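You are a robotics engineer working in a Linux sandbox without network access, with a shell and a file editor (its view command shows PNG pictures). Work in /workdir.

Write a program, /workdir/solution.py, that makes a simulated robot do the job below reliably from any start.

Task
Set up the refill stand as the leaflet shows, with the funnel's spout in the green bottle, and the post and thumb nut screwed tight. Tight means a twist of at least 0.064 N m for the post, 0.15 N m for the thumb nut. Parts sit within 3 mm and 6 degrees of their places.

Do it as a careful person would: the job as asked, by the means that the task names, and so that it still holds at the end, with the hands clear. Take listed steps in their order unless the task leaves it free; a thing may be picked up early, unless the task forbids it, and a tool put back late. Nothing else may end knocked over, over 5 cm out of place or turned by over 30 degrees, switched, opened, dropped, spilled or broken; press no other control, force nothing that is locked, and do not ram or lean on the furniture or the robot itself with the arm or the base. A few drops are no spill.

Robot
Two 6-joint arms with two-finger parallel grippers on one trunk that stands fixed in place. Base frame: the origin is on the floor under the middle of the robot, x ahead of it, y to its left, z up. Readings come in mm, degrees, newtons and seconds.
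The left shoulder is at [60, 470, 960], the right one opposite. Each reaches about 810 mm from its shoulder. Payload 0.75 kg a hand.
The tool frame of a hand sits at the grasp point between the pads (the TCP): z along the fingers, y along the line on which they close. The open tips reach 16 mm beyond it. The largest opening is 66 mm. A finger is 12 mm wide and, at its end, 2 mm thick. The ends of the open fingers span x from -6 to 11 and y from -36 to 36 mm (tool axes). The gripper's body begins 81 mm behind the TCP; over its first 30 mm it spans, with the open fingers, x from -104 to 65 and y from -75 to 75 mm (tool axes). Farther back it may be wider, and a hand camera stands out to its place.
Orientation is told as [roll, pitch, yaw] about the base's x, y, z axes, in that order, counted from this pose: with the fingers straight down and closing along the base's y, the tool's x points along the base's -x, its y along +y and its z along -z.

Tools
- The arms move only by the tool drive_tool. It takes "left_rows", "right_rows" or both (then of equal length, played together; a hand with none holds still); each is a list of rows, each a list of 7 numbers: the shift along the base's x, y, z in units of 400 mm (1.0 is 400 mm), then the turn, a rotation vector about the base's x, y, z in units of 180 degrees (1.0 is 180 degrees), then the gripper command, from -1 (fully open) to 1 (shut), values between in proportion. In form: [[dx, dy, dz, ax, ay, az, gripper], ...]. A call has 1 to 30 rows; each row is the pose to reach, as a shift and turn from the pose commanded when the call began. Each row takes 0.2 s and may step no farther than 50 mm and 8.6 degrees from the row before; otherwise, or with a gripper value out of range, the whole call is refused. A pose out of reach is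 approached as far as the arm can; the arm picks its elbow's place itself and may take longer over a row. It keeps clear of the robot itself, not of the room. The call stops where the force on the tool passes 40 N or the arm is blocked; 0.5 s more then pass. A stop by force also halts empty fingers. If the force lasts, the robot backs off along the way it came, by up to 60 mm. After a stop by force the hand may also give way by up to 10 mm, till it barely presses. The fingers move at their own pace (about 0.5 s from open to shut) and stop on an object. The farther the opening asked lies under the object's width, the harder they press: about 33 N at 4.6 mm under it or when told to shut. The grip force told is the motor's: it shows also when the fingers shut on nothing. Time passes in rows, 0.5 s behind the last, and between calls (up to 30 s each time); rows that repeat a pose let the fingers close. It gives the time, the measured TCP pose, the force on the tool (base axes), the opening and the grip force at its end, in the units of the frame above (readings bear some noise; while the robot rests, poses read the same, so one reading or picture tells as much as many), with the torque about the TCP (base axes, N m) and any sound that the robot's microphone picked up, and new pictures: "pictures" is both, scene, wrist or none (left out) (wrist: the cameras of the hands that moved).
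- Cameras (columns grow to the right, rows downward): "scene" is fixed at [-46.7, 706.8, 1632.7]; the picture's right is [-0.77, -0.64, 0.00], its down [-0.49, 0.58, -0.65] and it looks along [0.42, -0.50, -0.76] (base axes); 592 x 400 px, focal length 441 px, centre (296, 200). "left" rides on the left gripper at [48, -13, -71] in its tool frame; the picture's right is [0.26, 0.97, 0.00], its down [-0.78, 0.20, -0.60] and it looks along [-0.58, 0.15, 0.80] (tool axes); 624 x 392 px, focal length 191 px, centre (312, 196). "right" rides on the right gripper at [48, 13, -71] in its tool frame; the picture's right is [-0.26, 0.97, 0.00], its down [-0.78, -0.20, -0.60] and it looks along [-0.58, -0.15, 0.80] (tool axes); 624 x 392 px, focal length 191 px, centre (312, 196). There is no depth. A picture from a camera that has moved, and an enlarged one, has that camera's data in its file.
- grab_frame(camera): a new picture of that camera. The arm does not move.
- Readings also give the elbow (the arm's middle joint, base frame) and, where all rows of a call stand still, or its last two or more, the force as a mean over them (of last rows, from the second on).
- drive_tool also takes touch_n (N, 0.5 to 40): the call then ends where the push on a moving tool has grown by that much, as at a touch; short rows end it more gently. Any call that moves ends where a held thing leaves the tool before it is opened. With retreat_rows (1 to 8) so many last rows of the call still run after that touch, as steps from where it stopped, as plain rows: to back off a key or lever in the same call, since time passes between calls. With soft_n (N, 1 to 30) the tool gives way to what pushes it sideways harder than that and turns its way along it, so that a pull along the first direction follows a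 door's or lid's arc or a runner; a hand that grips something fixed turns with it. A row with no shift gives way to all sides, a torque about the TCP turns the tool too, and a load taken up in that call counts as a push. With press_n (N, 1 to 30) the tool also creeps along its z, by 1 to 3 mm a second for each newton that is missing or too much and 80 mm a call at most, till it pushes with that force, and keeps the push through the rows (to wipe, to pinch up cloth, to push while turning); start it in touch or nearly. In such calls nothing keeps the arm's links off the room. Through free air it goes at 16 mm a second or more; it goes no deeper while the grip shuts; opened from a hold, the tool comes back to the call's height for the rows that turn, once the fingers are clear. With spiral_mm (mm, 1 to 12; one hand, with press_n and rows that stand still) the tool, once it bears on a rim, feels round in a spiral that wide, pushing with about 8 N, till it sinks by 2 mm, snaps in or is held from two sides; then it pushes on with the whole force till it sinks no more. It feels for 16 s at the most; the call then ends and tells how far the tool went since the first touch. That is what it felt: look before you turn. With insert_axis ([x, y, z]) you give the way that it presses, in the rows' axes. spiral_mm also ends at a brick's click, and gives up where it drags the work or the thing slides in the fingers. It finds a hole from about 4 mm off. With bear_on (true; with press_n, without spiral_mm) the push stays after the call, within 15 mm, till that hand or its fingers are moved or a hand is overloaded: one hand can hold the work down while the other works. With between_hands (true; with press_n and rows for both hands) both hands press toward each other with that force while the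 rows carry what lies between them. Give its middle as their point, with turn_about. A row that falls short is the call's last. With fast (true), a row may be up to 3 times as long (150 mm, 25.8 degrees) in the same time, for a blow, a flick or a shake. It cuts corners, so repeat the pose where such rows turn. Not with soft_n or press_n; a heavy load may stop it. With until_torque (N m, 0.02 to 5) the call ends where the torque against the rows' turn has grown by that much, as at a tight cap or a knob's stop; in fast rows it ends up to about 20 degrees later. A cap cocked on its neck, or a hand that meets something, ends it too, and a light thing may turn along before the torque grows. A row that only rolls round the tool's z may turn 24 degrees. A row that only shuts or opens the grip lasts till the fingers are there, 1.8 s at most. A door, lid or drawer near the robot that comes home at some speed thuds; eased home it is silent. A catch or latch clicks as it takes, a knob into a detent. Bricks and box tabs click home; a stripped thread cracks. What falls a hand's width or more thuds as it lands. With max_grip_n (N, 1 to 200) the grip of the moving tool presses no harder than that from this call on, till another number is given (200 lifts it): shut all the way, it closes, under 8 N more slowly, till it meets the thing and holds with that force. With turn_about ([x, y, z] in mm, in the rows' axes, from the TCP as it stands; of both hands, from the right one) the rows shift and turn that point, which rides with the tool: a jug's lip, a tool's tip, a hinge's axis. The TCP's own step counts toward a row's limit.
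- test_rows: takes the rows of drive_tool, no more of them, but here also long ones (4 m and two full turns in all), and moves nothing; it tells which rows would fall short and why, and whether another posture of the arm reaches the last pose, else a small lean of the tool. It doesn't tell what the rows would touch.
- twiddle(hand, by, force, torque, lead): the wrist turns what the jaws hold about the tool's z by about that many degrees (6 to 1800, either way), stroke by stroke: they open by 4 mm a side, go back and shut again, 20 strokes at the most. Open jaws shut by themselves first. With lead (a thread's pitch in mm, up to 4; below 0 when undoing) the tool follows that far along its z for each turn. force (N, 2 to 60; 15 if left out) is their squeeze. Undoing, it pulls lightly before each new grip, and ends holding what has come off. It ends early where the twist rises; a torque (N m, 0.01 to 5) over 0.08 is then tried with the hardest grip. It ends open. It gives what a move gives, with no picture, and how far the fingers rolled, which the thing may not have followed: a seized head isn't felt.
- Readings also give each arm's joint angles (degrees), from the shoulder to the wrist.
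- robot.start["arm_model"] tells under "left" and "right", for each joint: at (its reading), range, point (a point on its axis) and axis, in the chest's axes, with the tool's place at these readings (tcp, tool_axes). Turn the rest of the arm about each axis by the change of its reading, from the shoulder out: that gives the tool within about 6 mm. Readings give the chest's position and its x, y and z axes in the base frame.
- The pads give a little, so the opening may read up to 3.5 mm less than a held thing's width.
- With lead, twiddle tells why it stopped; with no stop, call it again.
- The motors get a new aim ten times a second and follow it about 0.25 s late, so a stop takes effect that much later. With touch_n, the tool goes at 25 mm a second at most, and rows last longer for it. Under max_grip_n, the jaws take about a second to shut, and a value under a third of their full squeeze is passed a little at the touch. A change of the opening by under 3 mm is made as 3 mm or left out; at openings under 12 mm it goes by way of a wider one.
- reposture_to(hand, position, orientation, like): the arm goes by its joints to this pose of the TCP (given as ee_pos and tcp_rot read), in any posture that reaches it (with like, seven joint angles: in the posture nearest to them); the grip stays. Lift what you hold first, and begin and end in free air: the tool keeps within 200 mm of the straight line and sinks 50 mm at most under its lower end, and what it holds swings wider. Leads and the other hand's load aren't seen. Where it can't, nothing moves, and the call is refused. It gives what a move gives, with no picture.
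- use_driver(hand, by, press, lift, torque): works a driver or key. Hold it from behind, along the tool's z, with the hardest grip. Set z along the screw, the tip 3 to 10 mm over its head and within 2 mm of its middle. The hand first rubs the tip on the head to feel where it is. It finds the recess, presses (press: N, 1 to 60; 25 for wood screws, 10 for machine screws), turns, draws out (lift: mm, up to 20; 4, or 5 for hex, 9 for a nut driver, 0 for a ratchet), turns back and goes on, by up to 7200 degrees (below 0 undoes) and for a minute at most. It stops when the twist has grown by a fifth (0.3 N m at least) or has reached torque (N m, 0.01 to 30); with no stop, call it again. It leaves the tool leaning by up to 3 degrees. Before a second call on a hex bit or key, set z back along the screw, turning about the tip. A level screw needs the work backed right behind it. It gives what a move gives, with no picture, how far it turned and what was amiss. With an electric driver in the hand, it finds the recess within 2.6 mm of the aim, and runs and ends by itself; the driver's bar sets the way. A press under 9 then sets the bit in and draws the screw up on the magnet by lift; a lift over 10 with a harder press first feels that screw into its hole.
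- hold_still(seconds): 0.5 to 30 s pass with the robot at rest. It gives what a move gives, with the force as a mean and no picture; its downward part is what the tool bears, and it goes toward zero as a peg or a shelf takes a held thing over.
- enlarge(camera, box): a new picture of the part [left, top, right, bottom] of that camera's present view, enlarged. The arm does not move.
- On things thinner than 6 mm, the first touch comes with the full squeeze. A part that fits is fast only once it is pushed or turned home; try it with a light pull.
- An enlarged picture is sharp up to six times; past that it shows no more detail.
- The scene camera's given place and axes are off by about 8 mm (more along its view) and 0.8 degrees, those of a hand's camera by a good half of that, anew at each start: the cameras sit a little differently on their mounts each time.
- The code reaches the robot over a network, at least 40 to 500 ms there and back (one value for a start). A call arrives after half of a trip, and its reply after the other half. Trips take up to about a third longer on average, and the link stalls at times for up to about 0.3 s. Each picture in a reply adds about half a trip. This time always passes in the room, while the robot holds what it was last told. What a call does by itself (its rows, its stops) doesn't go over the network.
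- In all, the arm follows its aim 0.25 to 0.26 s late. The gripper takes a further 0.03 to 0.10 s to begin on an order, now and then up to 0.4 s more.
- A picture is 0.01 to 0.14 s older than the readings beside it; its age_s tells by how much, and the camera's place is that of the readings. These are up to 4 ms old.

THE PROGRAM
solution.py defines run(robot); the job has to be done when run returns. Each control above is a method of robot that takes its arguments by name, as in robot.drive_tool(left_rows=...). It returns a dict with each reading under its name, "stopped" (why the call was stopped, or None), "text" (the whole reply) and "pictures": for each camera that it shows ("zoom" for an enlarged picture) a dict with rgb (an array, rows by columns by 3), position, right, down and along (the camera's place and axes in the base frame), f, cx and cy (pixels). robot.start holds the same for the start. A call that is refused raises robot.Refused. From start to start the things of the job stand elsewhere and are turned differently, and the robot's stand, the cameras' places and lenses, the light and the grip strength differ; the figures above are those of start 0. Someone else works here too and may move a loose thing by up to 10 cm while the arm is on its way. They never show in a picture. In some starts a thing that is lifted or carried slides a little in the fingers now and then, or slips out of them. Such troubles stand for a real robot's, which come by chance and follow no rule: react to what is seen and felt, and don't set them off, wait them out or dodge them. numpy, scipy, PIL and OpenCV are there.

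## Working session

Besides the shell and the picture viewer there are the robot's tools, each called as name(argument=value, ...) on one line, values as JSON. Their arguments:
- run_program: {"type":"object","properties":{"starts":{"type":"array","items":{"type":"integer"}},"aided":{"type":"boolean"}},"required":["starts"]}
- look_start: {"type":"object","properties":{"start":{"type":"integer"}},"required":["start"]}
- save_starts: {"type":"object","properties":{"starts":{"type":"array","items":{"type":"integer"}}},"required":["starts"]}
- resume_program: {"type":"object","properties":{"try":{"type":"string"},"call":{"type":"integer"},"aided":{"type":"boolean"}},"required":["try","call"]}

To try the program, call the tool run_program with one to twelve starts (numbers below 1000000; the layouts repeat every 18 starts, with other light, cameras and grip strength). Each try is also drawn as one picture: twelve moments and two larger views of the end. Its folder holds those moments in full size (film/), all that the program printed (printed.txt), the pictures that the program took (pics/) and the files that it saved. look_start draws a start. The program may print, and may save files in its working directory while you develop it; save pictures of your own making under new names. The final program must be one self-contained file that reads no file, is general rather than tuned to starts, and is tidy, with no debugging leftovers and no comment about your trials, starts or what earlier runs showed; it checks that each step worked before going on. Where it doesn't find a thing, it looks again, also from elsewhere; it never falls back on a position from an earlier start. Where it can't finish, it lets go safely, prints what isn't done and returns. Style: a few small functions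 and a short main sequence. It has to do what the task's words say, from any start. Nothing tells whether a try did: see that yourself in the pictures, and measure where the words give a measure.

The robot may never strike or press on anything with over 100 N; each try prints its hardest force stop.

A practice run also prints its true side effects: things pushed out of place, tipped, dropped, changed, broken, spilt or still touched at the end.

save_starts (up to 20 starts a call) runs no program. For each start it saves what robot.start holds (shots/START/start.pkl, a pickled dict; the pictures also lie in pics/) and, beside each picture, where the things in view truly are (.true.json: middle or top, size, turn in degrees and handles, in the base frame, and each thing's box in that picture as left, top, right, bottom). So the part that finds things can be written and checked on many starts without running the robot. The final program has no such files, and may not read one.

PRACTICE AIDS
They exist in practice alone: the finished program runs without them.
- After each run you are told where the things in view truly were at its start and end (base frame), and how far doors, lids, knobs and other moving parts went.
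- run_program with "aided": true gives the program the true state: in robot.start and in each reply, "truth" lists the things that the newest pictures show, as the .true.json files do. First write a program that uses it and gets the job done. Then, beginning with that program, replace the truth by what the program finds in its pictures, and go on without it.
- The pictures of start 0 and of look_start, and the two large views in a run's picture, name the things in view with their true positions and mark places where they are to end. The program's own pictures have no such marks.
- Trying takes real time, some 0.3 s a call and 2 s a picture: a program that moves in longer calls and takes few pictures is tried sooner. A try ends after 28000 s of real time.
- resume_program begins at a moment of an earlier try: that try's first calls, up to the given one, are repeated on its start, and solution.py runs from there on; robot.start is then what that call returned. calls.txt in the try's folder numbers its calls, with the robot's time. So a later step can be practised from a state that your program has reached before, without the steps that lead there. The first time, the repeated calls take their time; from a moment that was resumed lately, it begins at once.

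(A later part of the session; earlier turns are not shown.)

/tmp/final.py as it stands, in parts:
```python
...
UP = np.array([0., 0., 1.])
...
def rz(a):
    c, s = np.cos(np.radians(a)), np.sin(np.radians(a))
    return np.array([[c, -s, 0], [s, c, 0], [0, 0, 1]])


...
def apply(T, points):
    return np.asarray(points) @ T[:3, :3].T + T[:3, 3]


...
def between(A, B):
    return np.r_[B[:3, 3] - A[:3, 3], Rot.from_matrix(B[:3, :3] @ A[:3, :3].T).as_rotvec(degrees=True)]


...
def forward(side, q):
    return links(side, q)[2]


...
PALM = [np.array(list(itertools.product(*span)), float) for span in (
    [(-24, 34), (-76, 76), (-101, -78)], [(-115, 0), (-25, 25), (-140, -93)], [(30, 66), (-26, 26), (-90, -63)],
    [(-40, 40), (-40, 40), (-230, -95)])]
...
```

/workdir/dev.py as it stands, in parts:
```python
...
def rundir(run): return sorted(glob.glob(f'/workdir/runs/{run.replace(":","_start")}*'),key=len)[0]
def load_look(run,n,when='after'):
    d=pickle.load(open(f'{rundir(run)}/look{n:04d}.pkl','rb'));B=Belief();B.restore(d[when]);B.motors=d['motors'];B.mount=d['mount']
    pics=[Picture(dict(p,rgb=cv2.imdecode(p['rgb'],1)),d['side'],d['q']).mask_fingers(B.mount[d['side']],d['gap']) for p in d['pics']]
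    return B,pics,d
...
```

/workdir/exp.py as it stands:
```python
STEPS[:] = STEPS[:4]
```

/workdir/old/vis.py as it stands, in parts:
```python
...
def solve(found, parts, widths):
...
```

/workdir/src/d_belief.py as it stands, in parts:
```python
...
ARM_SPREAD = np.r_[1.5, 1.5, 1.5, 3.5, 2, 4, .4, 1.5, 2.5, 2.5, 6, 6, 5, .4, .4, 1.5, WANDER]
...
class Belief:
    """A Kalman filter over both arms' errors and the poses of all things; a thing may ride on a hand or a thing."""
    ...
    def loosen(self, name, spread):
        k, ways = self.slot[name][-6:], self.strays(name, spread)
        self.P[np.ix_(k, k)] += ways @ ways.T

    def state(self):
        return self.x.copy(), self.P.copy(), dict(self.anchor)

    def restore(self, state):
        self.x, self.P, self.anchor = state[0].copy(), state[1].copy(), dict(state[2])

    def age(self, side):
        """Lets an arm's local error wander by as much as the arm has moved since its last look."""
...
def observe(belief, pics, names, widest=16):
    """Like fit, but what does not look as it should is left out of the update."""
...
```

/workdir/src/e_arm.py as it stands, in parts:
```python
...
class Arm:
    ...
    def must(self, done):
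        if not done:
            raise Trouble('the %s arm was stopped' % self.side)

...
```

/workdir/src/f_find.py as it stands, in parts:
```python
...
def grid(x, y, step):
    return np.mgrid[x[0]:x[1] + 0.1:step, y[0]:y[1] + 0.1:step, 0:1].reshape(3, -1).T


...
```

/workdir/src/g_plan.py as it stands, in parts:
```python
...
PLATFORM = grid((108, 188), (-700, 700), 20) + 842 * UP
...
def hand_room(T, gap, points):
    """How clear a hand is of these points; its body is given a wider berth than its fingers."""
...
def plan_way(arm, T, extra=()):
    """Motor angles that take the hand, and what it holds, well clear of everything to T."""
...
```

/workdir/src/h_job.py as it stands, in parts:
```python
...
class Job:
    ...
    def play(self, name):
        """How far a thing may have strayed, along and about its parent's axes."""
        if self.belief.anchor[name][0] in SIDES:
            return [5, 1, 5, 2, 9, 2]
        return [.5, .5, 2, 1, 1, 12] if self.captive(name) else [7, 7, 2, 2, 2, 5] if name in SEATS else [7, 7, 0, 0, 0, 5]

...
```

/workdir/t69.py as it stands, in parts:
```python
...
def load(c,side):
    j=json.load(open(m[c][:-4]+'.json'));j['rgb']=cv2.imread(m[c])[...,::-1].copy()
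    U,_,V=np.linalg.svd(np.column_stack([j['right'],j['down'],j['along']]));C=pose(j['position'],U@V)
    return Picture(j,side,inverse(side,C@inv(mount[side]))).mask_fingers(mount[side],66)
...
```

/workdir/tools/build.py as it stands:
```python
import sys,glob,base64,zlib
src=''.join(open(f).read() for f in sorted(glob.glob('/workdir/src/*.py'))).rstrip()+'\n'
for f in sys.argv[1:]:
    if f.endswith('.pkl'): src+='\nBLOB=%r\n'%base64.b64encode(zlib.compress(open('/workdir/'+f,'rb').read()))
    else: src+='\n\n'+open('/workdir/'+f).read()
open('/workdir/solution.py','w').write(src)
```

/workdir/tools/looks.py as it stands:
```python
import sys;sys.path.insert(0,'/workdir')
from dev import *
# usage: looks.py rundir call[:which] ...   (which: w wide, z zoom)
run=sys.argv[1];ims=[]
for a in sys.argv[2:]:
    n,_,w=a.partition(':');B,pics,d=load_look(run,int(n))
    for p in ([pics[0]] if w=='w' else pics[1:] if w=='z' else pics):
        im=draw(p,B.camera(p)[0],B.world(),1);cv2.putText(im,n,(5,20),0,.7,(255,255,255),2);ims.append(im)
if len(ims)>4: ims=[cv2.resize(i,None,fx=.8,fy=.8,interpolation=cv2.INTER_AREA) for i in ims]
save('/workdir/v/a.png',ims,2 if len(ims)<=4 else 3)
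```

```bash
cd /workdir; export OMP_NUM_THREADS=1; cat > t76.py <<'EOF'
from dev import *
import re
for run in sys.argv[1:]:
  for d in sorted(glob.glob('runs/%s*'%run)):
    out=[]
    for f in sorted(glob.glob(d+'/state*.pkl')):
        st=pickle.load(open(f,'rb'));B=Belief();B.__dict__.update(st['belief'])
        out.append((st['call'],B.x[B.slot['left']],B.x[B.slot['right']]))
    if len(sys.argv)==2 and 'start' in run:
        for c,l,r in out: print(c,np.round(l[:16],1),np.round(r[:16],1))
    elif out: print(d[5:],'max z', ' '.join('%.1f(%d)'%(np.abs(v).max(),np.abs(v).max(0).argmax()) for v in (np.array([o[k][:16] for o in out])/ARM_SPREAD[:16] for k in (1,2))), out[-1][1][10:13],out[-1][2][10:13])
EOF
python3 t76.py 044_start125; python3 t76.py 044 042
```

```text
41 [ 0.8  0.9 -0.5 -2.2  1.7  2.3 -0.3  0.1  4.1 -0.7  5.   3.7 -0.  -0.2 -0.3  0.4] [-0.   0.  -0.8  0.6 -0.3  5.9  0.   0.9  2.1  2.7  1.2 -5.8 -0.3  0.3 -0.4  2.9]
128 [ 0.8  0.6  0.1 -2.1  1.8  2.3 -0.2 -0.6  3.8  0.1  5.2 -0.5 -0.1 -0.1 -0.3  0.9] [-0.1  0.2 -0.2  0.7 -0.4  5.9 -0.   0.   2.   2.9  0.8 -5.5 -1.   0.2 -0.4  1.9]
173 [ 0.6 -0.2  0.2 -1.9  2.   2.  -0.  -0.2 -0.5  0.9  7.1 -1.5  0.2  0.2 -0.   0.8] [-0.1  0.4 -0.3  0.7 -0.4  5.9 -0.   0.1  1.9  2.8  0.7 -5.9  0.7  0.3 -0.4  2.2]
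220 [ 0.6 -0.2  0.2 -1.9  1.9  2.  -0.  -0.2 -0.5  0.9  5.1 -1.2  0.2  0.2 -0.   0.9] [-0.1  0.3 -0.1  0.6 -0.4  5.9 -0.  -0.2  1.8  2.2 -1.4 -5.   0.6  0.3 -0.4  1.8]
363 [ 0.6 -0.1  0.2 -1.9  1.9  2.  -0.  -0.4 -0.5  1.1  5.2 -1.3  0.8  0.1 -0.   0.9] [-0.1  0.1 -0.1  0.6 -0.3  5.8  0.  -0.   1.4  1.4 -0.9 -4.3  0.4  0.1 -0.2  1.3]
440 [ 0.6 -0.   0.3 -1.9  1.9  2.  -0.1 -0.4 -0.4  1.2  5.4 -1.2  1.   0.1 -0.1  1. ] [-0.1  0.1 -0.   0.6 -0.4  5.8 -0.  -0.1  1.   1.5 -0.6 -4.3  0.3  0.1 -0.2  1.1]
484 [ 0.6 -0.1  0.1 -1.9  1.9  2.  -0.  -0.2 -0.2  0.9  6.  -1.3  0.2  0.1 -0.1  0.8] [-0.1  0.1 -0.   0.6 -0.4  5.8 -0.  -0.1  1.   1.5 -0.8 -4.   0.4  0.1 -0.2  1.1]
531 [ 0.6 -0.2  0.2 -1.9  1.9  2.  -0.  -0.3  0.2  1.3  6.  -1.4  0.1  0.1 -0.1  1.1] [-0.1  0.2 -0.   0.6 -0.4  5.8 -0.  -0.1  1.   1.5 -0.8 -3.9  0.5  0.1 -0.2  1.2]
586 [ 0.6 -0.2  0.2 -1.9  1.9  2.  -0.  -0.3  0.1  1.3  5.9 -1.5  0.1  0.1 -0.1  1.1] [-0.1 -0.   0.1  0.7 -0.4  5.8 -0.  -0.   1.1  1.9 -0.3 -3.9  0.5  0.  -0.2  1.2]
587 [ 0.6 -0.2  0.2 -1.9  1.9  2.  -0.  -0.3  0.1  1.3  5.9 -1.5  0.1  0.1 -0.1  1.1] [-0.1 -0.   0.1  0.7 -0.4  5.8 -0.  -0.   1.1  1.9 -0.3 -3.9  0.5  0.  -0.2  1.2]
636 [ 0.6 -0.4  0.5 -1.9  1.9  2.1  0.1 -0.6 -0.5 -0.   6.4 -1.4 -0.4  0.1  0.   0.5] [-0.2 -0.1  0.   0.6 -0.5  5.8  0.   0.1 -1.3 -0.  -0.7 -3.4 -0.6  0.  -0.2 -0.3]
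649 [ 0.6 -0.4  0.5 -1.9  1.9  2.1  0.1 -0.6 -0.5 -0.   6.  -1.6 -0.3  0.1  0.   0.5] [-0.1 -0.1 -0.2  0.6 -0.4  5.8  0.1  0.2 -4.3 -2.5 -0.4 -3.7 -3.1  0.1 -0.2 -2.4]
695 [ 0.6 -0.4  0.5 -1.9  1.9  2.1  0.1 -0.6 -0.5 -0.   5.9 -1.7 -0.2  0.1  0.   0.5] [-0.1 -0.2 -0.1  0.6 -0.4  5.8  0.1  0.2 -3.8 -2.5 -0.4 -3.7 -2.6  0.1 -0.2 -2. ]
881 [-1.5 -0.3  0.5 -1.9  1.9  2.1  0.1 -0.7 -0.5 -0.2 30.9 11.8  0.2  0.1  0.1  0.4] [ -2.5  -0.1  -0.3   0.7  -0.6   5.6   0.1   0.6  -4.   -4.9 -12.4  10.   -0.8   0.2  -0.1  -1.9]
928 [-1.4 -0.3  0.3 -1.9  1.9  2.1  0.1 -0.4 -0.4 -0.4 29.2 10.9  0.3  0.   0.   0.5] [ -2.3  -0.1  -0.3   0.7  -0.7   5.6   0.1   0.6  -4.1  -5.1 -11.8   9.2  -0.7   0.2  -0.1  -1.9]
934 [-1.9 -0.3  0.3 -1.9  1.9  2.1  0.1 -0.3 -0.1 -0.2 34.3 13.5  0.4  0.   0.   0.8] [ -2.8  -0.1  -0.3   0.7  -0.7   5.6   0.1   0.6  -4.1  -5.  -14.2  12.   -0.9   0.2  -0.1  -1.9]
990 [-1.8 -0.3  0.3 -1.8  2.   2.1  0.1 -0.4 -0.6 -0.4 33.3 12.9 -0.3  0.  -0.   0.4] [ -2.7  -0.1  -0.3   0.7  -0.7   5.6   0.1   0.6  -4.2  -5.1 -13.9  11.4  -1.3   0.2  -0.2  -2. ]
1036 [-1.9 -0.2  0.3 -1.8  2.   2.1  0.1 -0.5 -0.6 -0.2 33.8 13.2 -0.3  0.  -0.1  0.5] [ -2.7  -0.1  -0.3   0.7  -0.7   5.6   0.1   0.6  -4.3  -5.1 -14.2  11.7  -1.5   0.2  -0.2  -2. ]
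1048 [-1.8 -0.2  0.3 -1.8  2.   2.1  0.1 -0.5 -0.6 -0.2 33.1 12.9 -0.5  0.  -0.1  0.5] [ -2.7  -0.   -0.5   0.7  -0.8   5.6   0.    0.9  -3.4  -5.3 -14.4  11.3  -0.2  -0.   -0.   -1.5]
044_start118 max z 1.6(8) 1.2(9) [-1.53 -0.58 -1.93] [1.76 1.68 2.92]
044_start119 max z 1.8(12) 2.3(8) [ 2.5   1.49 -1.36] [ 0.73 -0.59 -0.35]
044_start120 max z 2.1(15) 2.5(8) [-8.21  0.94 -1.31] [ 5.55 -1.08  1.4 ]
044_start121 max z 2.6(8) 1.5(8) [6.02 6.52 1.08] [ 1.94  4.18 -1.09]
044_start122 max z 3.6(15) 2.1(8) [-6.41  0.47 -0.68] [ 3.76 -3.13 -1.59]
044_start123 max z 2.3(14) 2.2(14) [-4.6  -1.43  0.13] [ 2.57 -1.59 -1.47]
044_start124 max z 1.8(12) 2.8(14) [-5.82 -1.04 -2.33] [2.27 2.32 2.51]
044_start125 max z 5.7(10) 2.4(10) [33.08 12.86 -0.47] [-14.36  11.28  -0.23]
044_start126 max z 1.4(13) 3.2(8) [-0.77  2.71  0.06] [ 2.15 -0.2   3.46]
044_start127 max z 2.1(10) 2.6(9) [-12.5   -2.7    1.31] [ 6.45  0.46 -0.07]
044_start128 max z 2.3(8) 2.2(8) [-13.38  -4.07  -3.69] [ 3.72 -8.12  0.24]
044_start129 max z 1.7(5) 2.4(15) [ 0.43  2.35 -2.95] [0.25 2.69 3.27]
042_start103 max z 2.5(14) 1.2(15) [2.7  1.14 0.61] [-1.78 -2.2   1.46]
042_start104 max z 1.4(12) 1.9(8) [ 7.34  5.26 -1.94] [ 0.37  1.33 -0.64]
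042_start107 max z 4.3(10) 2.1(11) [24.89 13.89  0.76] [-11.09  11.82  -0.62]
042_start108 max z 2.5(10) 1.9(8) [-14.06  -1.36  -0.51] [ 7.89 -4.65  3.6 ]
042_start114 max z 1.1(13) 1.7(8) [ 4.56  1.89 -0.41] [-0.77 -0.46 -0.07]
042_start115 max z 1.3(11) 2.2(8) [4.45 5.27 2.37] [ 0.27 -3.04  3.38]
042_start116 max z 3.2(13) 2.1(8) [-2.96 -1.38 -2.63] [ 1.86 -0.23  1.04]
042_start117 max z 1.7(10) 2.2(8) [7.33 2.38 1.29] [-2.25  3.34 -1.09]
```

```bash
cd /workdir; export OMP_NUM_THREADS=1; cat > t77.py <<'EOF'
from dev import *
run=sys.argv[1]
for l in sorted(glob.glob(rundir(run)+'/look*.pkl')):
    n=int(l[-8:-4])
    if int(sys.argv[2])<=n<=int(sys.argv[3]):
        d=pickle.load(open(l,'rb'));B=Belief();k=B.slot['left'];r=B.slot['right']
        print(n,d['side'],d['before'][0][k][[0,10,11]],d['after'][0][k][[0,10,11]],d['after'][0][r][[0,10,11]],np.sqrt(np.diag(d['after'][1])[k][[0,10,11]]),d['q'].round(),d['after'][0][B.slot['foot']])
EOF
python3 t77.py 044:125 690 930
```

```text
694 right [ 0.64  5.77 -1.72] [ 0.63  5.87 -1.68] [-0.11 -0.38 -3.68] [0.3  3.77 2.37] [  42.   35.   59.   30.   97. -113.] [-48.89 -40.91  -0.76  -0.35  -0.24  11.47]
699 right [ 0.63  5.87 -1.68] [ 0.61  6.04 -1.58] [-0.13 -0.48 -3.53] [0.3  3.77 2.37] [57. 29. 62. -0. 90.  4.] [-48.88 -41.11  -0.79  -0.31  -0.19  11.28]
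703 right [ 0.61  6.04 -1.58] [ 0.6   6.17 -1.49] [-0.14 -0.56 -3.45] [0.3  3.77 2.37] [57. 28. 68. -1. 84.  4.] [-48.86 -41.21  -0.82  -0.3   -0.16  11.23]
709 left [ 0.6   6.17 -1.49] [ 0.24 10.31  0.85] [-0.6  -3.03 -1.21] [0.3  3.75 2.36] [-34.  51.  54. -52.  87. -75.] [-47.15 -41.06  -0.96  -0.23  -0.15  11.04]
714 left [ 0.24 10.31  0.85] [ 0.04 12.54  2.08] [-0.81 -4.14 -0.03] [0.3  3.73 2.35] [-37.  50.  58. -54.  83. -74.] [-46.57 -40.86  -0.99  -0.2   -0.14  10.88]
723 left [ 0.04 12.54  2.08] [-0.08 13.97  2.83] [-0.94 -4.81  0.73] [0.3  3.72 2.34] [-39.  51.  59. -54.  81. -73.] [-46.07 -40.98  -1.1   -0.19  -0.08  10.98]
726 right [-0.08 13.97  2.83] [-0.14 14.6   3.17] [-1.   -5.07  1.1 ] [0.3  3.69 2.33] [  57.   29.   72.   -1.   79. -150.] [-46.01 -40.57  -1.07  -0.17  -0.1   10.75]
736 left [-0.14 14.6   3.17] [-0.21 15.41  3.59] [-1.08 -5.46  1.54] [0.3  3.69 2.33] [-39.  51.  58. -55.  81. -73.] [-45.89 -40.94  -1.17  -0.21  -0.04  10.74]
739 right [-0.21 15.41  3.59] [-0.31 16.59  4.22] [-1.18 -5.98  2.19] [0.29 3.66 2.31] [  57.   29.   72.   -0.   78. -150.] [-45.54 -40.55  -1.14  -0.17  -0.06  10.53]
751 left [-0.31 16.59  4.22] [-0.35 17.02  4.44] [-1.22 -6.19  2.42] [0.29 3.65 2.31] [-39.  51.  58. -55.  81. -73.] [-45.58 -40.93  -1.22  -0.19  -0.05  10.61]
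756 right [-0.35 17.02  4.44] [-0.48 18.51  5.25] [-1.36 -6.85  3.23] [0.29 3.62 2.3 ] [  57.   28.   73.   -1.   78. -150.] [-45.2  -40.5   -1.2   -0.18  -0.08  10.35]
768 left [-0.48 18.51  5.25] [-0.52 19.03  5.51] [-1.4  -7.1   3.52] [0.29 3.61 2.29] [-39.  51.  59. -55.  81. -73.] [-45.07 -40.81  -1.29  -0.23  -0.07  10.32]
771 right [-0.52 19.03  5.51] [-0.62 20.24  6.16] [-1.51 -7.62  4.17] [0.28 3.58 2.27] [  57.   29.   73.   -1.   77. -150.] [-44.71 -40.39  -1.2   -0.17  -0.1   10.12]
783 left [-0.62 20.24  6.16] [-0.65 20.52  6.29] [-1.54 -7.75  4.32] [0.28 3.57 2.27] [-39.  51.  59. -55.  81. -73.] [-45.87 -40.56  -1.28  -0.23  -0.07  10.86]
788 right [-0.65 20.52  6.29] [-0.75 21.71  6.94] [-1.64 -8.26  4.96] [0.28 3.54 2.26] [  57.   28.   74.   -1.   77. -150.] [-45.58 -40.17  -1.23  -0.18  -0.1   10.66]
800 left [-0.75 21.71  6.94] [-0.75 21.75  6.94] [-1.64 -8.27  4.98] [0.28 3.53 2.25] [-39.  50.  59. -55.  80. -74.] [-45.71 -40.49  -1.27  -0.23  -0.1   10.74]
803 right [-0.75 21.75  6.94] [-0.83 22.69  7.44] [-1.73 -8.66  5.49] [0.28 3.5  2.24] [  57.   28.   75.   -1.   77. -150.] [-45.47 -40.07  -1.23  -0.18  -0.09  10.59]
815 left [-0.83 22.69  7.44] [-0.83 22.7   7.43] [-1.73 -8.67  5.5 ] [0.28 3.5  2.24] [-39.  50.  59. -54.  81. -74.] [-45.53 -40.38  -1.26  -0.26  -0.11  10.67]
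818 right [-0.83 22.7   7.43] [-0.92 23.76  7.99] [-1.82 -9.13  6.07] [0.27 3.47 2.23] [  58.   28.   75.   -1.   76. -150.] [-45.27 -40.01  -1.18  -0.17  -0.08  10.52]
830 left [-0.92 23.76  7.99] [-0.92 23.71  7.96] [-1.82 -9.12  6.05] [0.27 3.46 2.22] [-39.  50.  60. -54.  81. -73.] [-45.43 -40.37  -1.22  -0.23  -0.08  10.57]
833 right [-0.92 23.71  7.96] [-1.04 25.07  8.69] [-1.94 -9.71  6.78] [0.27 3.43 2.21] [  57.   28.   75.   -1.   76. -150.] [-44.99 -39.91  -1.11  -0.17  -0.08  10.38]
846 left [-1.04 25.07  8.69] [-1.01 24.83  8.55] [-1.91 -9.6   6.64] [0.27 3.42 2.2 ] [-39.  50.  59. -54.  81. -73.] [-45.15 -40.1   -1.13  -0.2   -0.1   10.43]
849 right [-1.01 24.83  8.55] [-1.28 27.91 10.17] [ -2.19 -10.97   8.36] [0.26 3.36 2.18] [ 57.  28.  74.  -1.  76. -30.] [-44.39 -39.54  -0.94  -0.13  -0.03  10.06]
875 left [-1.28 27.91 10.17] [-1.32 28.35 10.38] [ -2.23 -11.22   8.62] [0.26 3.33 2.16] [-35.  50.  56. -52.  87. -74.] [-44.63 -39.92  -0.92  -0.14  -0.1   10.15]
880 right [-1.32 28.35 10.38] [-1.54 30.87 11.76] [ -2.46 -12.35  10.02] [0.25 3.25 2.13] [58. 27. 67. -1. 85. 18.] [-43.74 -39.24  -0.81  -0.08  -0.16   9.88]
887 left [-1.54 30.87 11.76] [-1.4  29.28 10.85] [ -2.32 -11.67   9.13] [0.25 3.21 2.1 ] [-39.  42.  73.  13.  53. 147.] [-44.24 -39.38  -0.82  -0.08  -0.15   9.99]
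892 left [-1.4  29.28 10.85] [-1.32 28.46 10.43] [ -2.25 -11.34   8.7 ] [0.25 3.19 2.1 ] [-37.  43.  75.  11.  47. 149.] [-44.47 -39.45  -0.82  -0.08  -0.15  10.04]
899 left [-1.32 28.46 10.43] [-1.46 29.91 11.22] [ -2.38 -12.05   9.51] [0.24 3.17 2.09] [-36.  39.  71.   8.  55. 152.] [-44.09 -39.37  -0.81  -0.08  -0.17   9.89]
903 left [-1.46 29.91 11.22] [-1.44 29.68 11.11] [ -2.36 -11.94   9.4 ] [0.24 3.15 2.08] [-68.  22. 115. 143.  51.  23.] [-44.16 -39.43  -0.81  -0.09  -0.15   9.89]
907 left [-1.44 29.68 11.11] [-1.42 29.5  11.  ] [ -2.35 -11.85   9.3 ] [0.24 3.15 2.08] [-67.  25. 115. 145.  53.  21.] [-44.22 -39.46  -0.81  -0.11  -0.14   9.9 ]
921 left [-1.42 29.5  11.  ] [-1.4  29.18 10.82] [ -2.32 -11.71   9.13] [0.24 3.15 2.08] [-67.  35. 114. 148.  62.  14.] [-44.36 -39.78  -0.77  -0.1   -0.14   9.92]
927 left [-1.4  29.18 10.82] [-1.4  29.22 10.86] [ -2.33 -11.75   9.16] [0.24 3.14 2.07] [-72.  32. 124. 145.  69.  12.] [-44.15 -40.03  -0.76  -0.09  -0.14   9.94]
```

```bash
cd /workdir; export OMP_NUM_THREADS=1; python3 tools/looks.py 044:125 709:w 756 849:w; grep -E "^\[(709|756|849|880) .*look" runs/044_start125/log.txt | cut -c1-200; cat > t78.py <<'EOF'
from dev import *
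run,n=sys.argv[1],int(sys.argv[2])
B,pics,d=load_look(run,n,'before');B.age(d['side']);st=B.state();k=B.slot['left'][0]
names=[m for m in B.anchor if m!='leaflet']
sc=observe(B,pics,names);print('all',B.x[k]-st[0][k],sc)
for m in sc:
    B.restore(st);observe(B,pics,[m]);print(m,'%.3f'%(B.x[k]-st[0][k]),B.anchor[m][0],st[0][B.slot[m]],(B.x-st[0])[B.slot[m]])
EOF
python3 t78.py 044:125 849;python3 t78.py 044:125 709
```

```text
[709 998s 1706r] look left {funnelB:0.67 postB:0.77 cup:0.83 bottle:0.75 strainer:0.72 funnel:0.65 sleeve:0.80 ringarm:0.81 foot:0.78 thumbnut:0.81}
[756 1049s 1799r] look right {funnelB:0.82 postB:0.83 cup:0.68 bottle:0.63 strainer:0.62 lid:0.08 sleeve:0.81 ringarm:0.77 foot:0.80 thumbnut:0.80}
[849 1152s 2032r] look right {funnelB:0.59 postB:0.82 cup:0.82 bottle:0.67 strainer:0.76 funnel:0.75 lid:0.68 post:0.77 sleeve:0.82 ringarm:0.76 foot:0.80 thumbnut:0.79}
[880 1186s 2127r] look right {funnelB:0.78 postB:0.83 cup:0.75 bottle:0.71 strainer:0.67 post:0.83 sleeve:0.83 ringarm:0.75 foot:0.79 thumbnut:0.78}
all -0.26535553412266255 {'funnel board': np.float64(0.5947832408900052), 'post board': np.float64(0.8159215621669891), 'cup': np.float64(0.8199075116366915), 'bottle': np.float64(0.6757740996422177), 'strainer': np.float64(0.7645853672351866), 'funnel': np.float64(0.7520582444963563), 'lid': np.float64(0.6843968845509613), 'post': np.float64(0.7638825675009416), 'sleeve': np.float64(0.8200490241806483), 'ring arm': np.float64(0.7575678507255699), 'foot': np.float64(0.8029753826740478), 'thumb nut': np.float64(0.7882146983351281)}
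funnel board -0.004 None [-3.01  3.26  0.64 -0.05  0.59 -0.63] [ 0.03  0.    0.    0.   -0.   -0.01]
post board 0.017 None [ 2.44 -6.43  0.47 -0.1  -0.11 -5.82] [-0.03 -0.02  0.   -0.   -0.    0.01]
cup -0.000 foot [ 0.75  0.46 -0.73 -0.39 -0.11 -0.59] [ 0.    0.01  0.    0.02 -0.01  0.  ]
bottle -0.019 foot [-0.18  0.2  -0.33 -0.37  0.24  0.39] [-0.01  0.01  0.    0.01  0.   -0.02]
strainer -0.038 None [ 7.65  1.69  6.2  13.4  -0.31 -0.02] [ 0.2   0.04 -0.   -0.01  0.01 -0.02]
funnel -0.015 None [ 6.94 -3.31  5.37  7.12  2.76 -0.45] [ 0.09 -0.02 -0.01 -0.4   0.08 -0.12]
lid -0.015 None [13.36 -1.29  0.18  0.04 -0.04 -0.31] [ 0.11  0.01  0.    0.   -0.01 -0.01]
post 0.021 foot [-0.12 -0.01  0.97  0.09  0.09  0.09] [-0.    0.   -0.    0.    0.    0.01]
sleeve -0.023 foot [ 0.34  0.01  0.48 -0.06  0.35 -1.94] [ 0.    0.    0.    0.   -0.    0.01]
ring arm 0.034 foot [ 0.54  0.72  0.62  0.44 -1.42  0.25] [-0.    0.    0.03  0.07  0.03 -0.01]
foot -0.044 None [-45.15 -40.1   -1.13  -0.2   -0.1   10.43] [ 0.13  0.06  0.    0.   -0.01 -0.06]
thumb nut 0.002 foot [-0.19 -0.62  1.23 -0.35  0.15  0.  ] [-0.06  0.08 -0.22  0.31 -0.68  0.01]
all -0.3610959004770141 {'funnel board': np.float64(0.6649967711367091), 'post board': np.float64(0.7697418469950635), 'cup': np.float64(0.8252531109408264), 'bottle': np.float64(0.7471028367488991), 'strainer': np.float64(0.7175204233759014), 'funnel': np.float64(0.645706681518688), 'sleeve': np.float64(0.7945888016514246), 'ring arm': np.float64(0.8140203786939202), 'foot': np.float64(0.7762594988029963), 'thumb nut': np.float64(0.8121066016523129)}
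funnel board -0.007 None [-14.13   2.11   0.61  -0.05   0.55   0.75] [ 0.05  0.03 -0.    0.    0.   -0.01]
post board 0.011 None [ 6.75 -3.7   0.48 -0.06 -0.13 -3.25] [-0.51 -0.31  0.    0.01 -0.   -0.21]
cup 0.003 foot [ 0.68  0.46 -0.97 -0.27 -0.45 -0.37] [-0.    0.    0.01  0.    0.01  0.  ]
bottle 0.008 foot [-0.5   0.19 -0.66 -0.12  0.23  0.02] [ 0.01  0.01  0.01  0.01 -0.01  0.03]
strainer 0.005 None [-0.88 -0.13  6.19 13.38 -0.29  1.12] [-0.02 -0.01  0.   -0.    0.01  0.01]
funnel 0.003 None [-3.16 -1.85  5.38  7.16  2.66  1.2 ] [-0.01 -0.    0.    0.02  0.    0.01]
sleeve 0.015 foot [ 0.19  0.07 -0.05  0.19  0.17 -0.7 ] [-0.    0.   -0.    0.    0.    0.02]
ring arm 0.008 foot [-0.03  0.32 -0.82  0.27 -0.37 -0.2 ] [ 0.    0.01  0.    0.02 -0.   -0.01]
foot 0.016 None [-48.86 -41.21  -0.82  -0.3   -0.16  11.23] [-0.04 -0.07  0.    0.01  0.    0.02]
thumb nut 0.003 foot [-0.41 -0.65  1.89 -0.   -0.54 -0.  ] [-0.02  0.    0.01  0.02  0.08 -0.  ]
```

View /workdir/v/a.png

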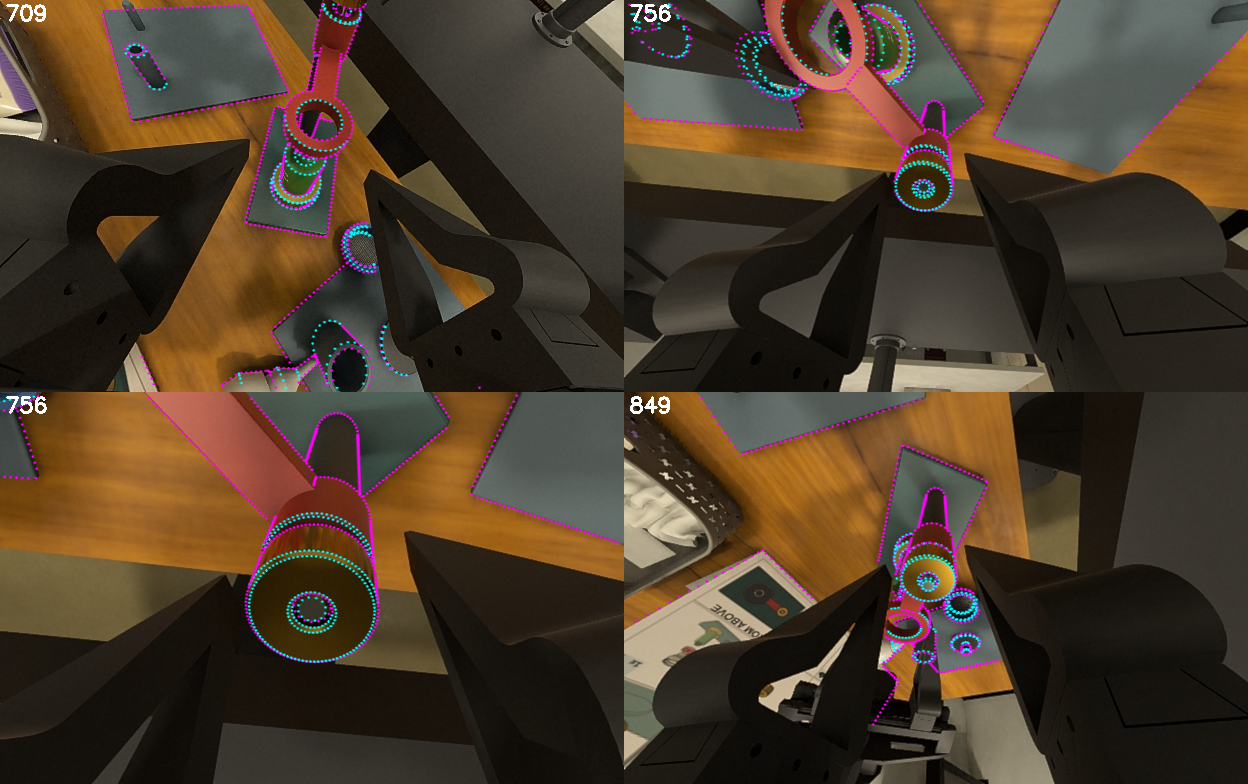

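```bash
cd /workdir; export OMP_NUM_THREADS=1; cat > t75.py <<'EOF'
from dev import *
for q in ([-71.87,31.73,123.82,145.01,69.41,12.34],[-71.23,30.9,122.74,138.2,69.72,15.47],[-70.59,30.08,121.66,131.39,70.03,18.61],[-69.95,29.25,120.59,124.58,70.34,21.74],[-69.32,28.42,119.51,117.77,70.65,24.88],[-68.68,27.6,118.43,110.96,70.96,28.01]):
    T=forward('left',np.array(q));print([apply(T,h)[apply(T,h)[:,2].argmin()].round().tolist() for h in PALM],hand_room(T,60,PLATFORM),hand_room(T,60,grid((100, 180), (-700, 700), 20) + 836 * UP))
EOF
python3 t75.py; grep -h -B3 -A2 "meet the robot" runs/044_start129/log.txt | cut -c1-250; python3 -c "
import pickle
d=pickle.load(open('/workdir/shots/0/start.pkl','rb'));print(d.keys());print(d['arm_model'].keys())"
```

```text
[[305.0, 135.0, 885.0], [260.0, 103.0, 795.0], [286.0, 88.0, 940.0], [269.0, 118.0, 869.0]] 2.4596405111639967 8.62488564771698
[[312.0, 148.0, 892.0], [270.0, 110.0, 802.0], [299.0, 99.0, 947.0], [278.0, 126.0, 877.0]] 12.985374378514138 19.729565420608395
[[316.0, 160.0, 898.0], [279.0, 118.0, 809.0], [309.0, 111.0, 954.0], [285.0, 135.0, 883.0]] 20.258734159293866 24.15041037392237
[[319.0, 173.0, 903.0], [285.0, 126.0, 815.0], [319.0, 123.0, 959.0], [290.0, 144.0, 889.0]] 23.40619562355107 27.68473997581586
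[[319.0, 185.0, 907.0], [288.0, 134.0, 820.0], [326.0, 135.0, 963.0], [294.0, 153.0, 894.0]] 26.718687764401256 29.54475375339647
[[317.0, 196.0, 911.0], [289.0, 142.0, 825.0], [332.0, 148.0, 967.0], [295.0, 161.0, 899.0]] 27.409174916524627 29.37452991472771
[128 196s 648r] TEXT drive_tool stops so far: 1, the hardest at 42 N
[129 197s 649r] TEXT drive_tool stops so far: 1, the hardest at 42 N
[132 198s 652r] look right {funnelB:0.75 postB:0.82 foot:0.78 ringarm:0.80 post:0.74}
[133 199s 654r] TEXT drive_tool right hand out of reach, approached as far as the arm can: row 2 (row 2: the arm would meet the robot's body; short by 8.0 mm and 0.0 degrees)
[133 199s 654r] TEXT drive_tool stops so far: 1, the hardest at 42 N
[134 200s 655r] TEXT reposture_to stops so far: 1, the hardest at 42 N
dict_keys(['stopped', 'text', 'time', 'left_ee_pos', 'left_tcp_rot', 'left_force', 'left_moment', 'left_finger_gap', 'left_grasp_force', 'left_joint angles', 'left_elbow', 'right_ee_pos', 'right_tcp_rot', 'right_force', 'right_moment', 'right_finger_gap', 'right_grasp_force', 'right_joint angles', 'right_elbow', 'chest position', 'chest axes', 'pictures', 'arm_model'])
dict_keys(['left', 'right'])
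```

View /workdir/runs/045_start125/film.png

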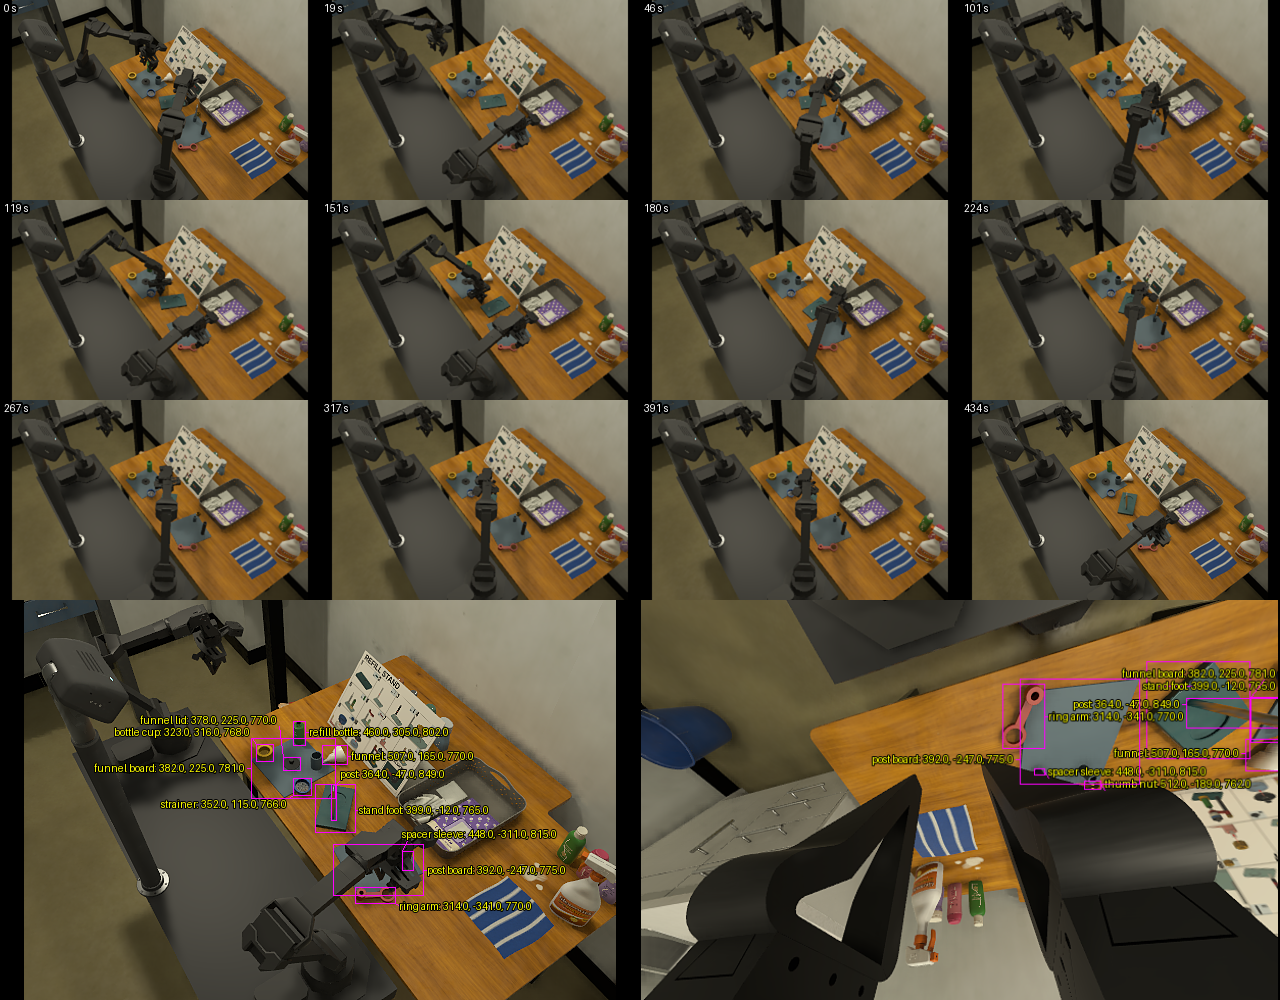

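```bash
cd /workdir; export OMP_NUM_THREADS=1; cat > e.py <<'EOF'
from tools.sub import sub
sub('e',"            return self.must(self.play(plan_way(self, T, extra)))","            return self.must(self.play(plan_way(self, T, extra)) and np.abs(between(self.tool, T)).max() < 35)")
sub('d','''    def age(self, side):''','''    def pin(self):
        """No picture tells where the whole scene is along the floor; ties that to the right arm's base as it is now."""
        k = self.slot['right'][[0, 10, 11]]
        self.P -= self.P[:, k] @ np.linalg.solve(self.P[np.ix_(k, k)] + np.diag([.01, .1, .1]) ** 2, self.P[k])

    def age(self, side):''')
sub('h',"""            observe(belief, pics[side], list(belief.anchor))
        unsure""","""            observe(belief, pics[side], list(belief.anchor))
        belief.pin()
        unsure""")
sub('h',"else 1.2 * rz(137 * attempt)[:, 0]","else (1.1 + attempt / 9) * rz(137 * attempt)[:, 0]")
EOF
python3 e.py; cat > t79.py <<'EOF'
from dev import *
run='044:125';B,pics,d=load_look(run,694,'after');B.pin();k=B.slot['left'];r=B.slot['right']
for l in sorted(glob.glob(rundir(run)+'/look*.pkl')):
    n=int(l[-8:-4])
    if 694<n<=880:
        B2,pics,d=load_look(run,n,'before');B.motors=B2.motors
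        B.loosen('foot',[1,1,.05,.05,.05,1]);B.loosen('thumb nut',[.3,.3,1.2,.5,.5,1]);B.loosen('ring arm',[0,0,.1,.5,.5,1.5]);B.age(d['side'])
        sc=observe(B,pics,[m for m in B.anchor if m!='leaflet'])
        print(n,d['side'],B.x[k][[0,10,11]],B.x[r][[0,10,11]],' '.join('%s%.2f'%(a[:2],b) for a,b in sc.items()))
EOF
python3 t79.py
```

```text
699 right [ 0.62  5.86 -1.64] [-0.11 -0.38 -3.68] fu0.76 po0.32 cu0.75 bo0.76 fu0.79 sl0.84 ri0.81 fo0.81 th0.80
703 right [ 0.62  5.85 -1.64] [-0.11 -0.38 -3.68] fu0.81 po0.36 cu0.73 bo0.74 fu0.80 po0.70 sl0.82 ri0.77 fo0.81 th0.81
709 left [ 0.7   5.26 -1.5 ] [-0.11 -0.38 -3.69] fu0.63 po0.78 cu0.82 bo0.75 st0.74 fu0.64 sl0.79 ri0.82 fo0.78 th0.83
714 left [ 0.72  5.08 -1.47] [-0.11 -0.38 -3.69] fu0.59 po0.82 cu0.79 bo0.75 st0.78 sl0.79 ri0.83 fo0.83 th0.83
723 left [ 0.72  5.04 -1.47] [-0.11 -0.38 -3.69] fu0.55 po0.80 cu0.81 bo0.79 st0.77 sl0.81 ri0.82 fo0.77
726 right [ 0.74  4.81 -1.58] [-0.11 -0.38 -3.69] fu0.82 po0.82 cu0.75 bo0.67 st0.59 li0.05 sl0.81 ri0.76 fo0.82 th0.79
736 left [ 0.74  4.74 -1.58] [-0.11 -0.38 -3.69] fu0.52 po0.81 cu0.79 bo0.80 st0.74 sl0.82 ri0.82 fo0.76
739 right [ 0.75  4.68 -1.6 ] [-0.11 -0.38 -3.69] fu0.83 po0.83 cu0.71 bo0.67 st0.55 li0.04 sl0.81 ri0.76 fo0.80 th0.80
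751 left [ 0.75  4.64 -1.6 ] [-0.11 -0.38 -3.69] fu0.60 po0.81 cu0.80 bo0.80 st0.77 sl0.83 ri0.82 fo0.80 th0.82
756 right [ 0.75  4.6  -1.6 ] [-0.11 -0.38 -3.69] fu0.82 po0.84 cu0.68 bo0.62 st0.60 li0.07 sl0.81 ri0.77 fo0.81 th0.79
768 left [ 0.76  4.58 -1.6 ] [-0.11 -0.38 -3.69] fu0.46 po0.82 cu0.80 bo0.78 st0.81 sl0.83 ri0.82 fo0.80 th0.84
771 right [ 0.76  4.54 -1.61] [-0.11 -0.38 -3.69] fu0.82 po0.83 cu0.72 bo0.69 st0.56 li0.03 po0.79 sl0.81 ri0.75 fo0.80 th0.79
783 left [ 0.76  4.51 -1.61] [-0.11 -0.38 -3.69] fu0.52 po0.82 cu0.80 bo0.81 st0.81 sl0.83 ri0.82 fo0.78 th0.76
788 right [ 0.77  4.49 -1.61] [-0.11 -0.38 -3.69] fu0.83 po0.83 cu0.71 bo0.68 st0.64 li0.10 po0.80 sl0.81 ri0.76 fo0.79 th0.80
800 left [ 0.77  4.47 -1.61] [-0.11 -0.38 -3.69] fu0.52 po0.81 cu0.80 bo0.79 st0.80 sl0.84 ri0.81 fo0.81 th0.74
803 right [ 0.77  4.45 -1.62] [-0.11 -0.38 -3.69] fu0.84 po0.85 cu0.74 bo0.68 st0.61 li0.11 po0.82 sl0.81 ri0.76 fo0.82 th0.80
815 left [ 0.77  4.44 -1.63] [-0.11 -0.38 -3.69] fu0.57 po0.82 cu0.80 bo0.78 st0.78 sl0.84 ri0.82 fo0.81 th0.82
818 right [ 0.77  4.43 -1.64] [-0.11 -0.38 -3.69] fu0.84 po0.83 cu0.72 bo0.66 st0.63 li0.03 po0.81 sl0.82 ri0.76 fo0.81 th0.77
830 left [ 0.78  4.42 -1.64] [-0.11 -0.38 -3.69] fu0.45 po0.81 cu0.79 bo0.79 st0.73 sl0.84 ri0.81 fo0.80 th0.81
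833 right [ 0.78  4.42 -1.63] [-0.11 -0.38 -3.69] fu0.83 po0.84 cu0.71 bo0.64 st0.58 li0.14 po0.80 sl0.81 ri0.76 fo0.81 th0.76
846 left [ 0.78  4.41 -1.63] [-0.11 -0.38 -3.69] fu0.57 po0.81 cu0.80 bo0.78 st0.72 sl0.82 ri0.82 fo0.81 th0.78
849 right [ 0.79  4.25 -1.75] [-0.11 -0.38 -3.69] fu0.59 po0.84 cu0.81 bo0.68 st0.74 fu0.71 li0.67 po0.79 sl0.84 ri0.74 fo0.84 th0.78
875 left [ 0.79  4.25 -1.76] [-0.11 -0.38 -3.69] fu0.71 po0.83 cu0.83 bo0.76 st0.74 fu0.75 li0.71 sl0.78 ri0.81 fo0.82 th0.81
880 right [ 0.79  4.2  -1.77] [-0.11 -0.38 -3.69] fu0.75 po0.83 cu0.72 bo0.69 st0.66 po0.83 sl0.83 ri0.75 fo0.82 th0.77
```

```bash
cd /workdir; grep -E "CHECKPOINT|TROUBLE" runs/044_start129/log.txt | cut -c1-120; grep -E "CHECKPOINT|TROUBLE" runs/044_start127/log.txt | cut -c1-120 | head -8;  python3 tools/build.py devlog.py runs/044_start129/state0083.pkl exp.py; ls runs/044_start129/state*
```

```text
[42 81s 411r] CHECKPOINT survey table 42
[43 82s 412r] CHECKPOINT position foot 43
[104 147s 570r] TROUBLE the right arm was stopped None
[105 148s 572r] CHECKPOINT trouble 105
[134 200s 655r] TROUBLE something is in the way of the right hand None
[135 201s 656r] CHECKPOINT trouble 135
[168 255s 743r] TROUBLE the right arm was stopped None
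[169 256s 744r] CHECKPOINT trouble 169
[183 272s 814r] TROUBLE no hand can bring the post to its place post
[184 304s 841r] CHECKPOINT trouble 184
[197 332s 883r] CHECKPOINT position foot 197
[197 332s 916r] TROUBLE no hand can bring the post to its place post
[198 361s 938r] CHECKPOINT trouble 198
[211 391s 982r] CHECKPOINT position foot 211
[216 402s 1001r] TROUBLE the post is not where it was post
[217 405s 1003r] CHECKPOINT trouble 217
[247 465s 1074r] TROUBLE the right arm was stopped None
[248 466s 1075r] CHECKPOINT trouble 248
[268 506s 1130r] TROUBLE the post is not where it was post
[41 79s 395r] CHECKPOINT survey table 41
[46 85s 415r] TROUBLE the foot is not where it was foot
[47 88s 417r] CHECKPOINT trouble 47
[95 154s 534r] CHECKPOINT position foot 95
[176 236s 693r] TROUBLE the post is not where it was post
[177 239s 695r] CHECKPOINT trouble 177
[360 449s 1030r] TROUBLE the post does not go in None
[361 450s 1032r] CHECKPOINT trouble 361
runs/044_start129/state0042.pkl
runs/044_start129/state0043.pkl
runs/044_start129/state0105.pkl
runs/044_start129/state0135.pkl
runs/044_start129/state0169.pkl
runs/044_start129/state0184.pkl
runs/044_start129/state0197.pkl
runs/044_start129/state0198.pkl
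runs/044_start129/state0211.pkl
runs/044_start129/state0217.pkl
runs/044_start129/state0248.pklTraceback (most recent call last):
  File "/workdir/tools/build.py", line 4, in <module>
    if f.endswith('.pkl'): src+='\nBLOB=%r\n'%base64.b64encode(zlib.compress(open('/workdir/'+f,'rb').read()))
                                                                             ~~~~^^^^^^^^^^^^^^^^^^^^
FileNotFoundError: [Errno 2] No such file or directory: '/workdir/runs/044_start129/state0083.pkl'
```

```bash
cd /workdir; python3 tools/build.py devlog.py runs/044_start129/state0105.pkl exp.py
```

```text
(no output)
```

resume_program(try="044_start129", call=105, aided=true)

```text
start 129: the program ran to its end; ended at 372 s after 196 calls; force stops 1, the hardest at 42 N; side effects: none; picture: runs/046_start129/film.png
truly, at the start (base frame, mm): stand foot middle [296.0, -90.0, 765.0], turned 168.0 degrees; spacer sleeve middle [363.0, -364.0, 815.0], turned -84.0 degrees; ring arm middle [285.0, -246.0, 771.0], turned 83.0 degrees; bottle cup middle [247.0, 281.0, 767.0], turned -167.0 degrees; refill bottle middle [326.0, 208.0, 802.0], turned -74.0 degrees; funnel middle [362.0, 78.0, 798.0], turned -116.0 degrees; strainer middle [267.0, 83.0, 766.0], turned 137.0 degrees; funnel lid middle [241.0, 194.0, 770.0], turned 82.0 degrees; post middle [352.0, -265.0, 839.0], turned -84.0 degrees; thumb nut middle [272.0, -406.0, 763.0], turned 124.0 degrees; fresh wet wipe middle [590.0, -341.0, 760.0], its own corners [[514.0, -322.0, 760.0], [515.0, -360.0, 760.0], [665.0, -360.0, 760.0], [664.0, -322.0, 760.0]], 65% lying open; pack of wet wipes middle [590.0, -342.0, 759.0]; post board middle [292.0, -317.0, 775.0], turned -84.0 degrees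; plastic basket middle [623.0, -293.0, 788.0], turned -90.0 degrees; crumpled wet wipe middle [544.0, -226.0, 762.0], its own corners [[478.0, -187.0, 778.0], [510.0, -263.0, 753.0], [580.0, -280.0, 770.0], [569.0, -183.0, 753.0]], 54% lying open; funnel board middle [280.0, 171.0, 781.0], turned -84.0 degrees
truly, at the end (base frame, mm): stand foot middle [298.0, -91.0, 765.0], turned 168.0 degrees; spacer sleeve middle [363.0, -364.0, 815.0], turned -84.0 degrees; ring arm middle [285.0, -246.0, 771.0], turned 83.0 degrees; bottle cup middle [247.0, 281.0, 767.0], turned -167.0 degrees; refill bottle middle [326.0, 208.0, 802.0], turned -74.0 degrees; funnel middle [362.0, 78.0, 798.0], turned -116.0 degrees; strainer middle [267.0, 83.0, 766.0], turned 137.0 degrees; funnel lid middle [241.0, 194.0, 770.0], turned 82.0 degrees; post middle [347.0, -102.0, 849.0], turned 104.0 degrees; thumb nut middle [272.0, -406.0, 763.0], turned 124.0 degrees; post board middle [292.0, -317.0, 775.0], turned -84.0 degrees; funnel board middle [280.0, 171.0, 781.0], turned -84.0 degrees
truly, parts that move: foot talc flip lid turns from 0 (shut) to 150 (open) degrees: -0 at the start, -0 to -0 on the way, -0 at the end
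Trying again: the post does not sit right.
The stand is set up.
```

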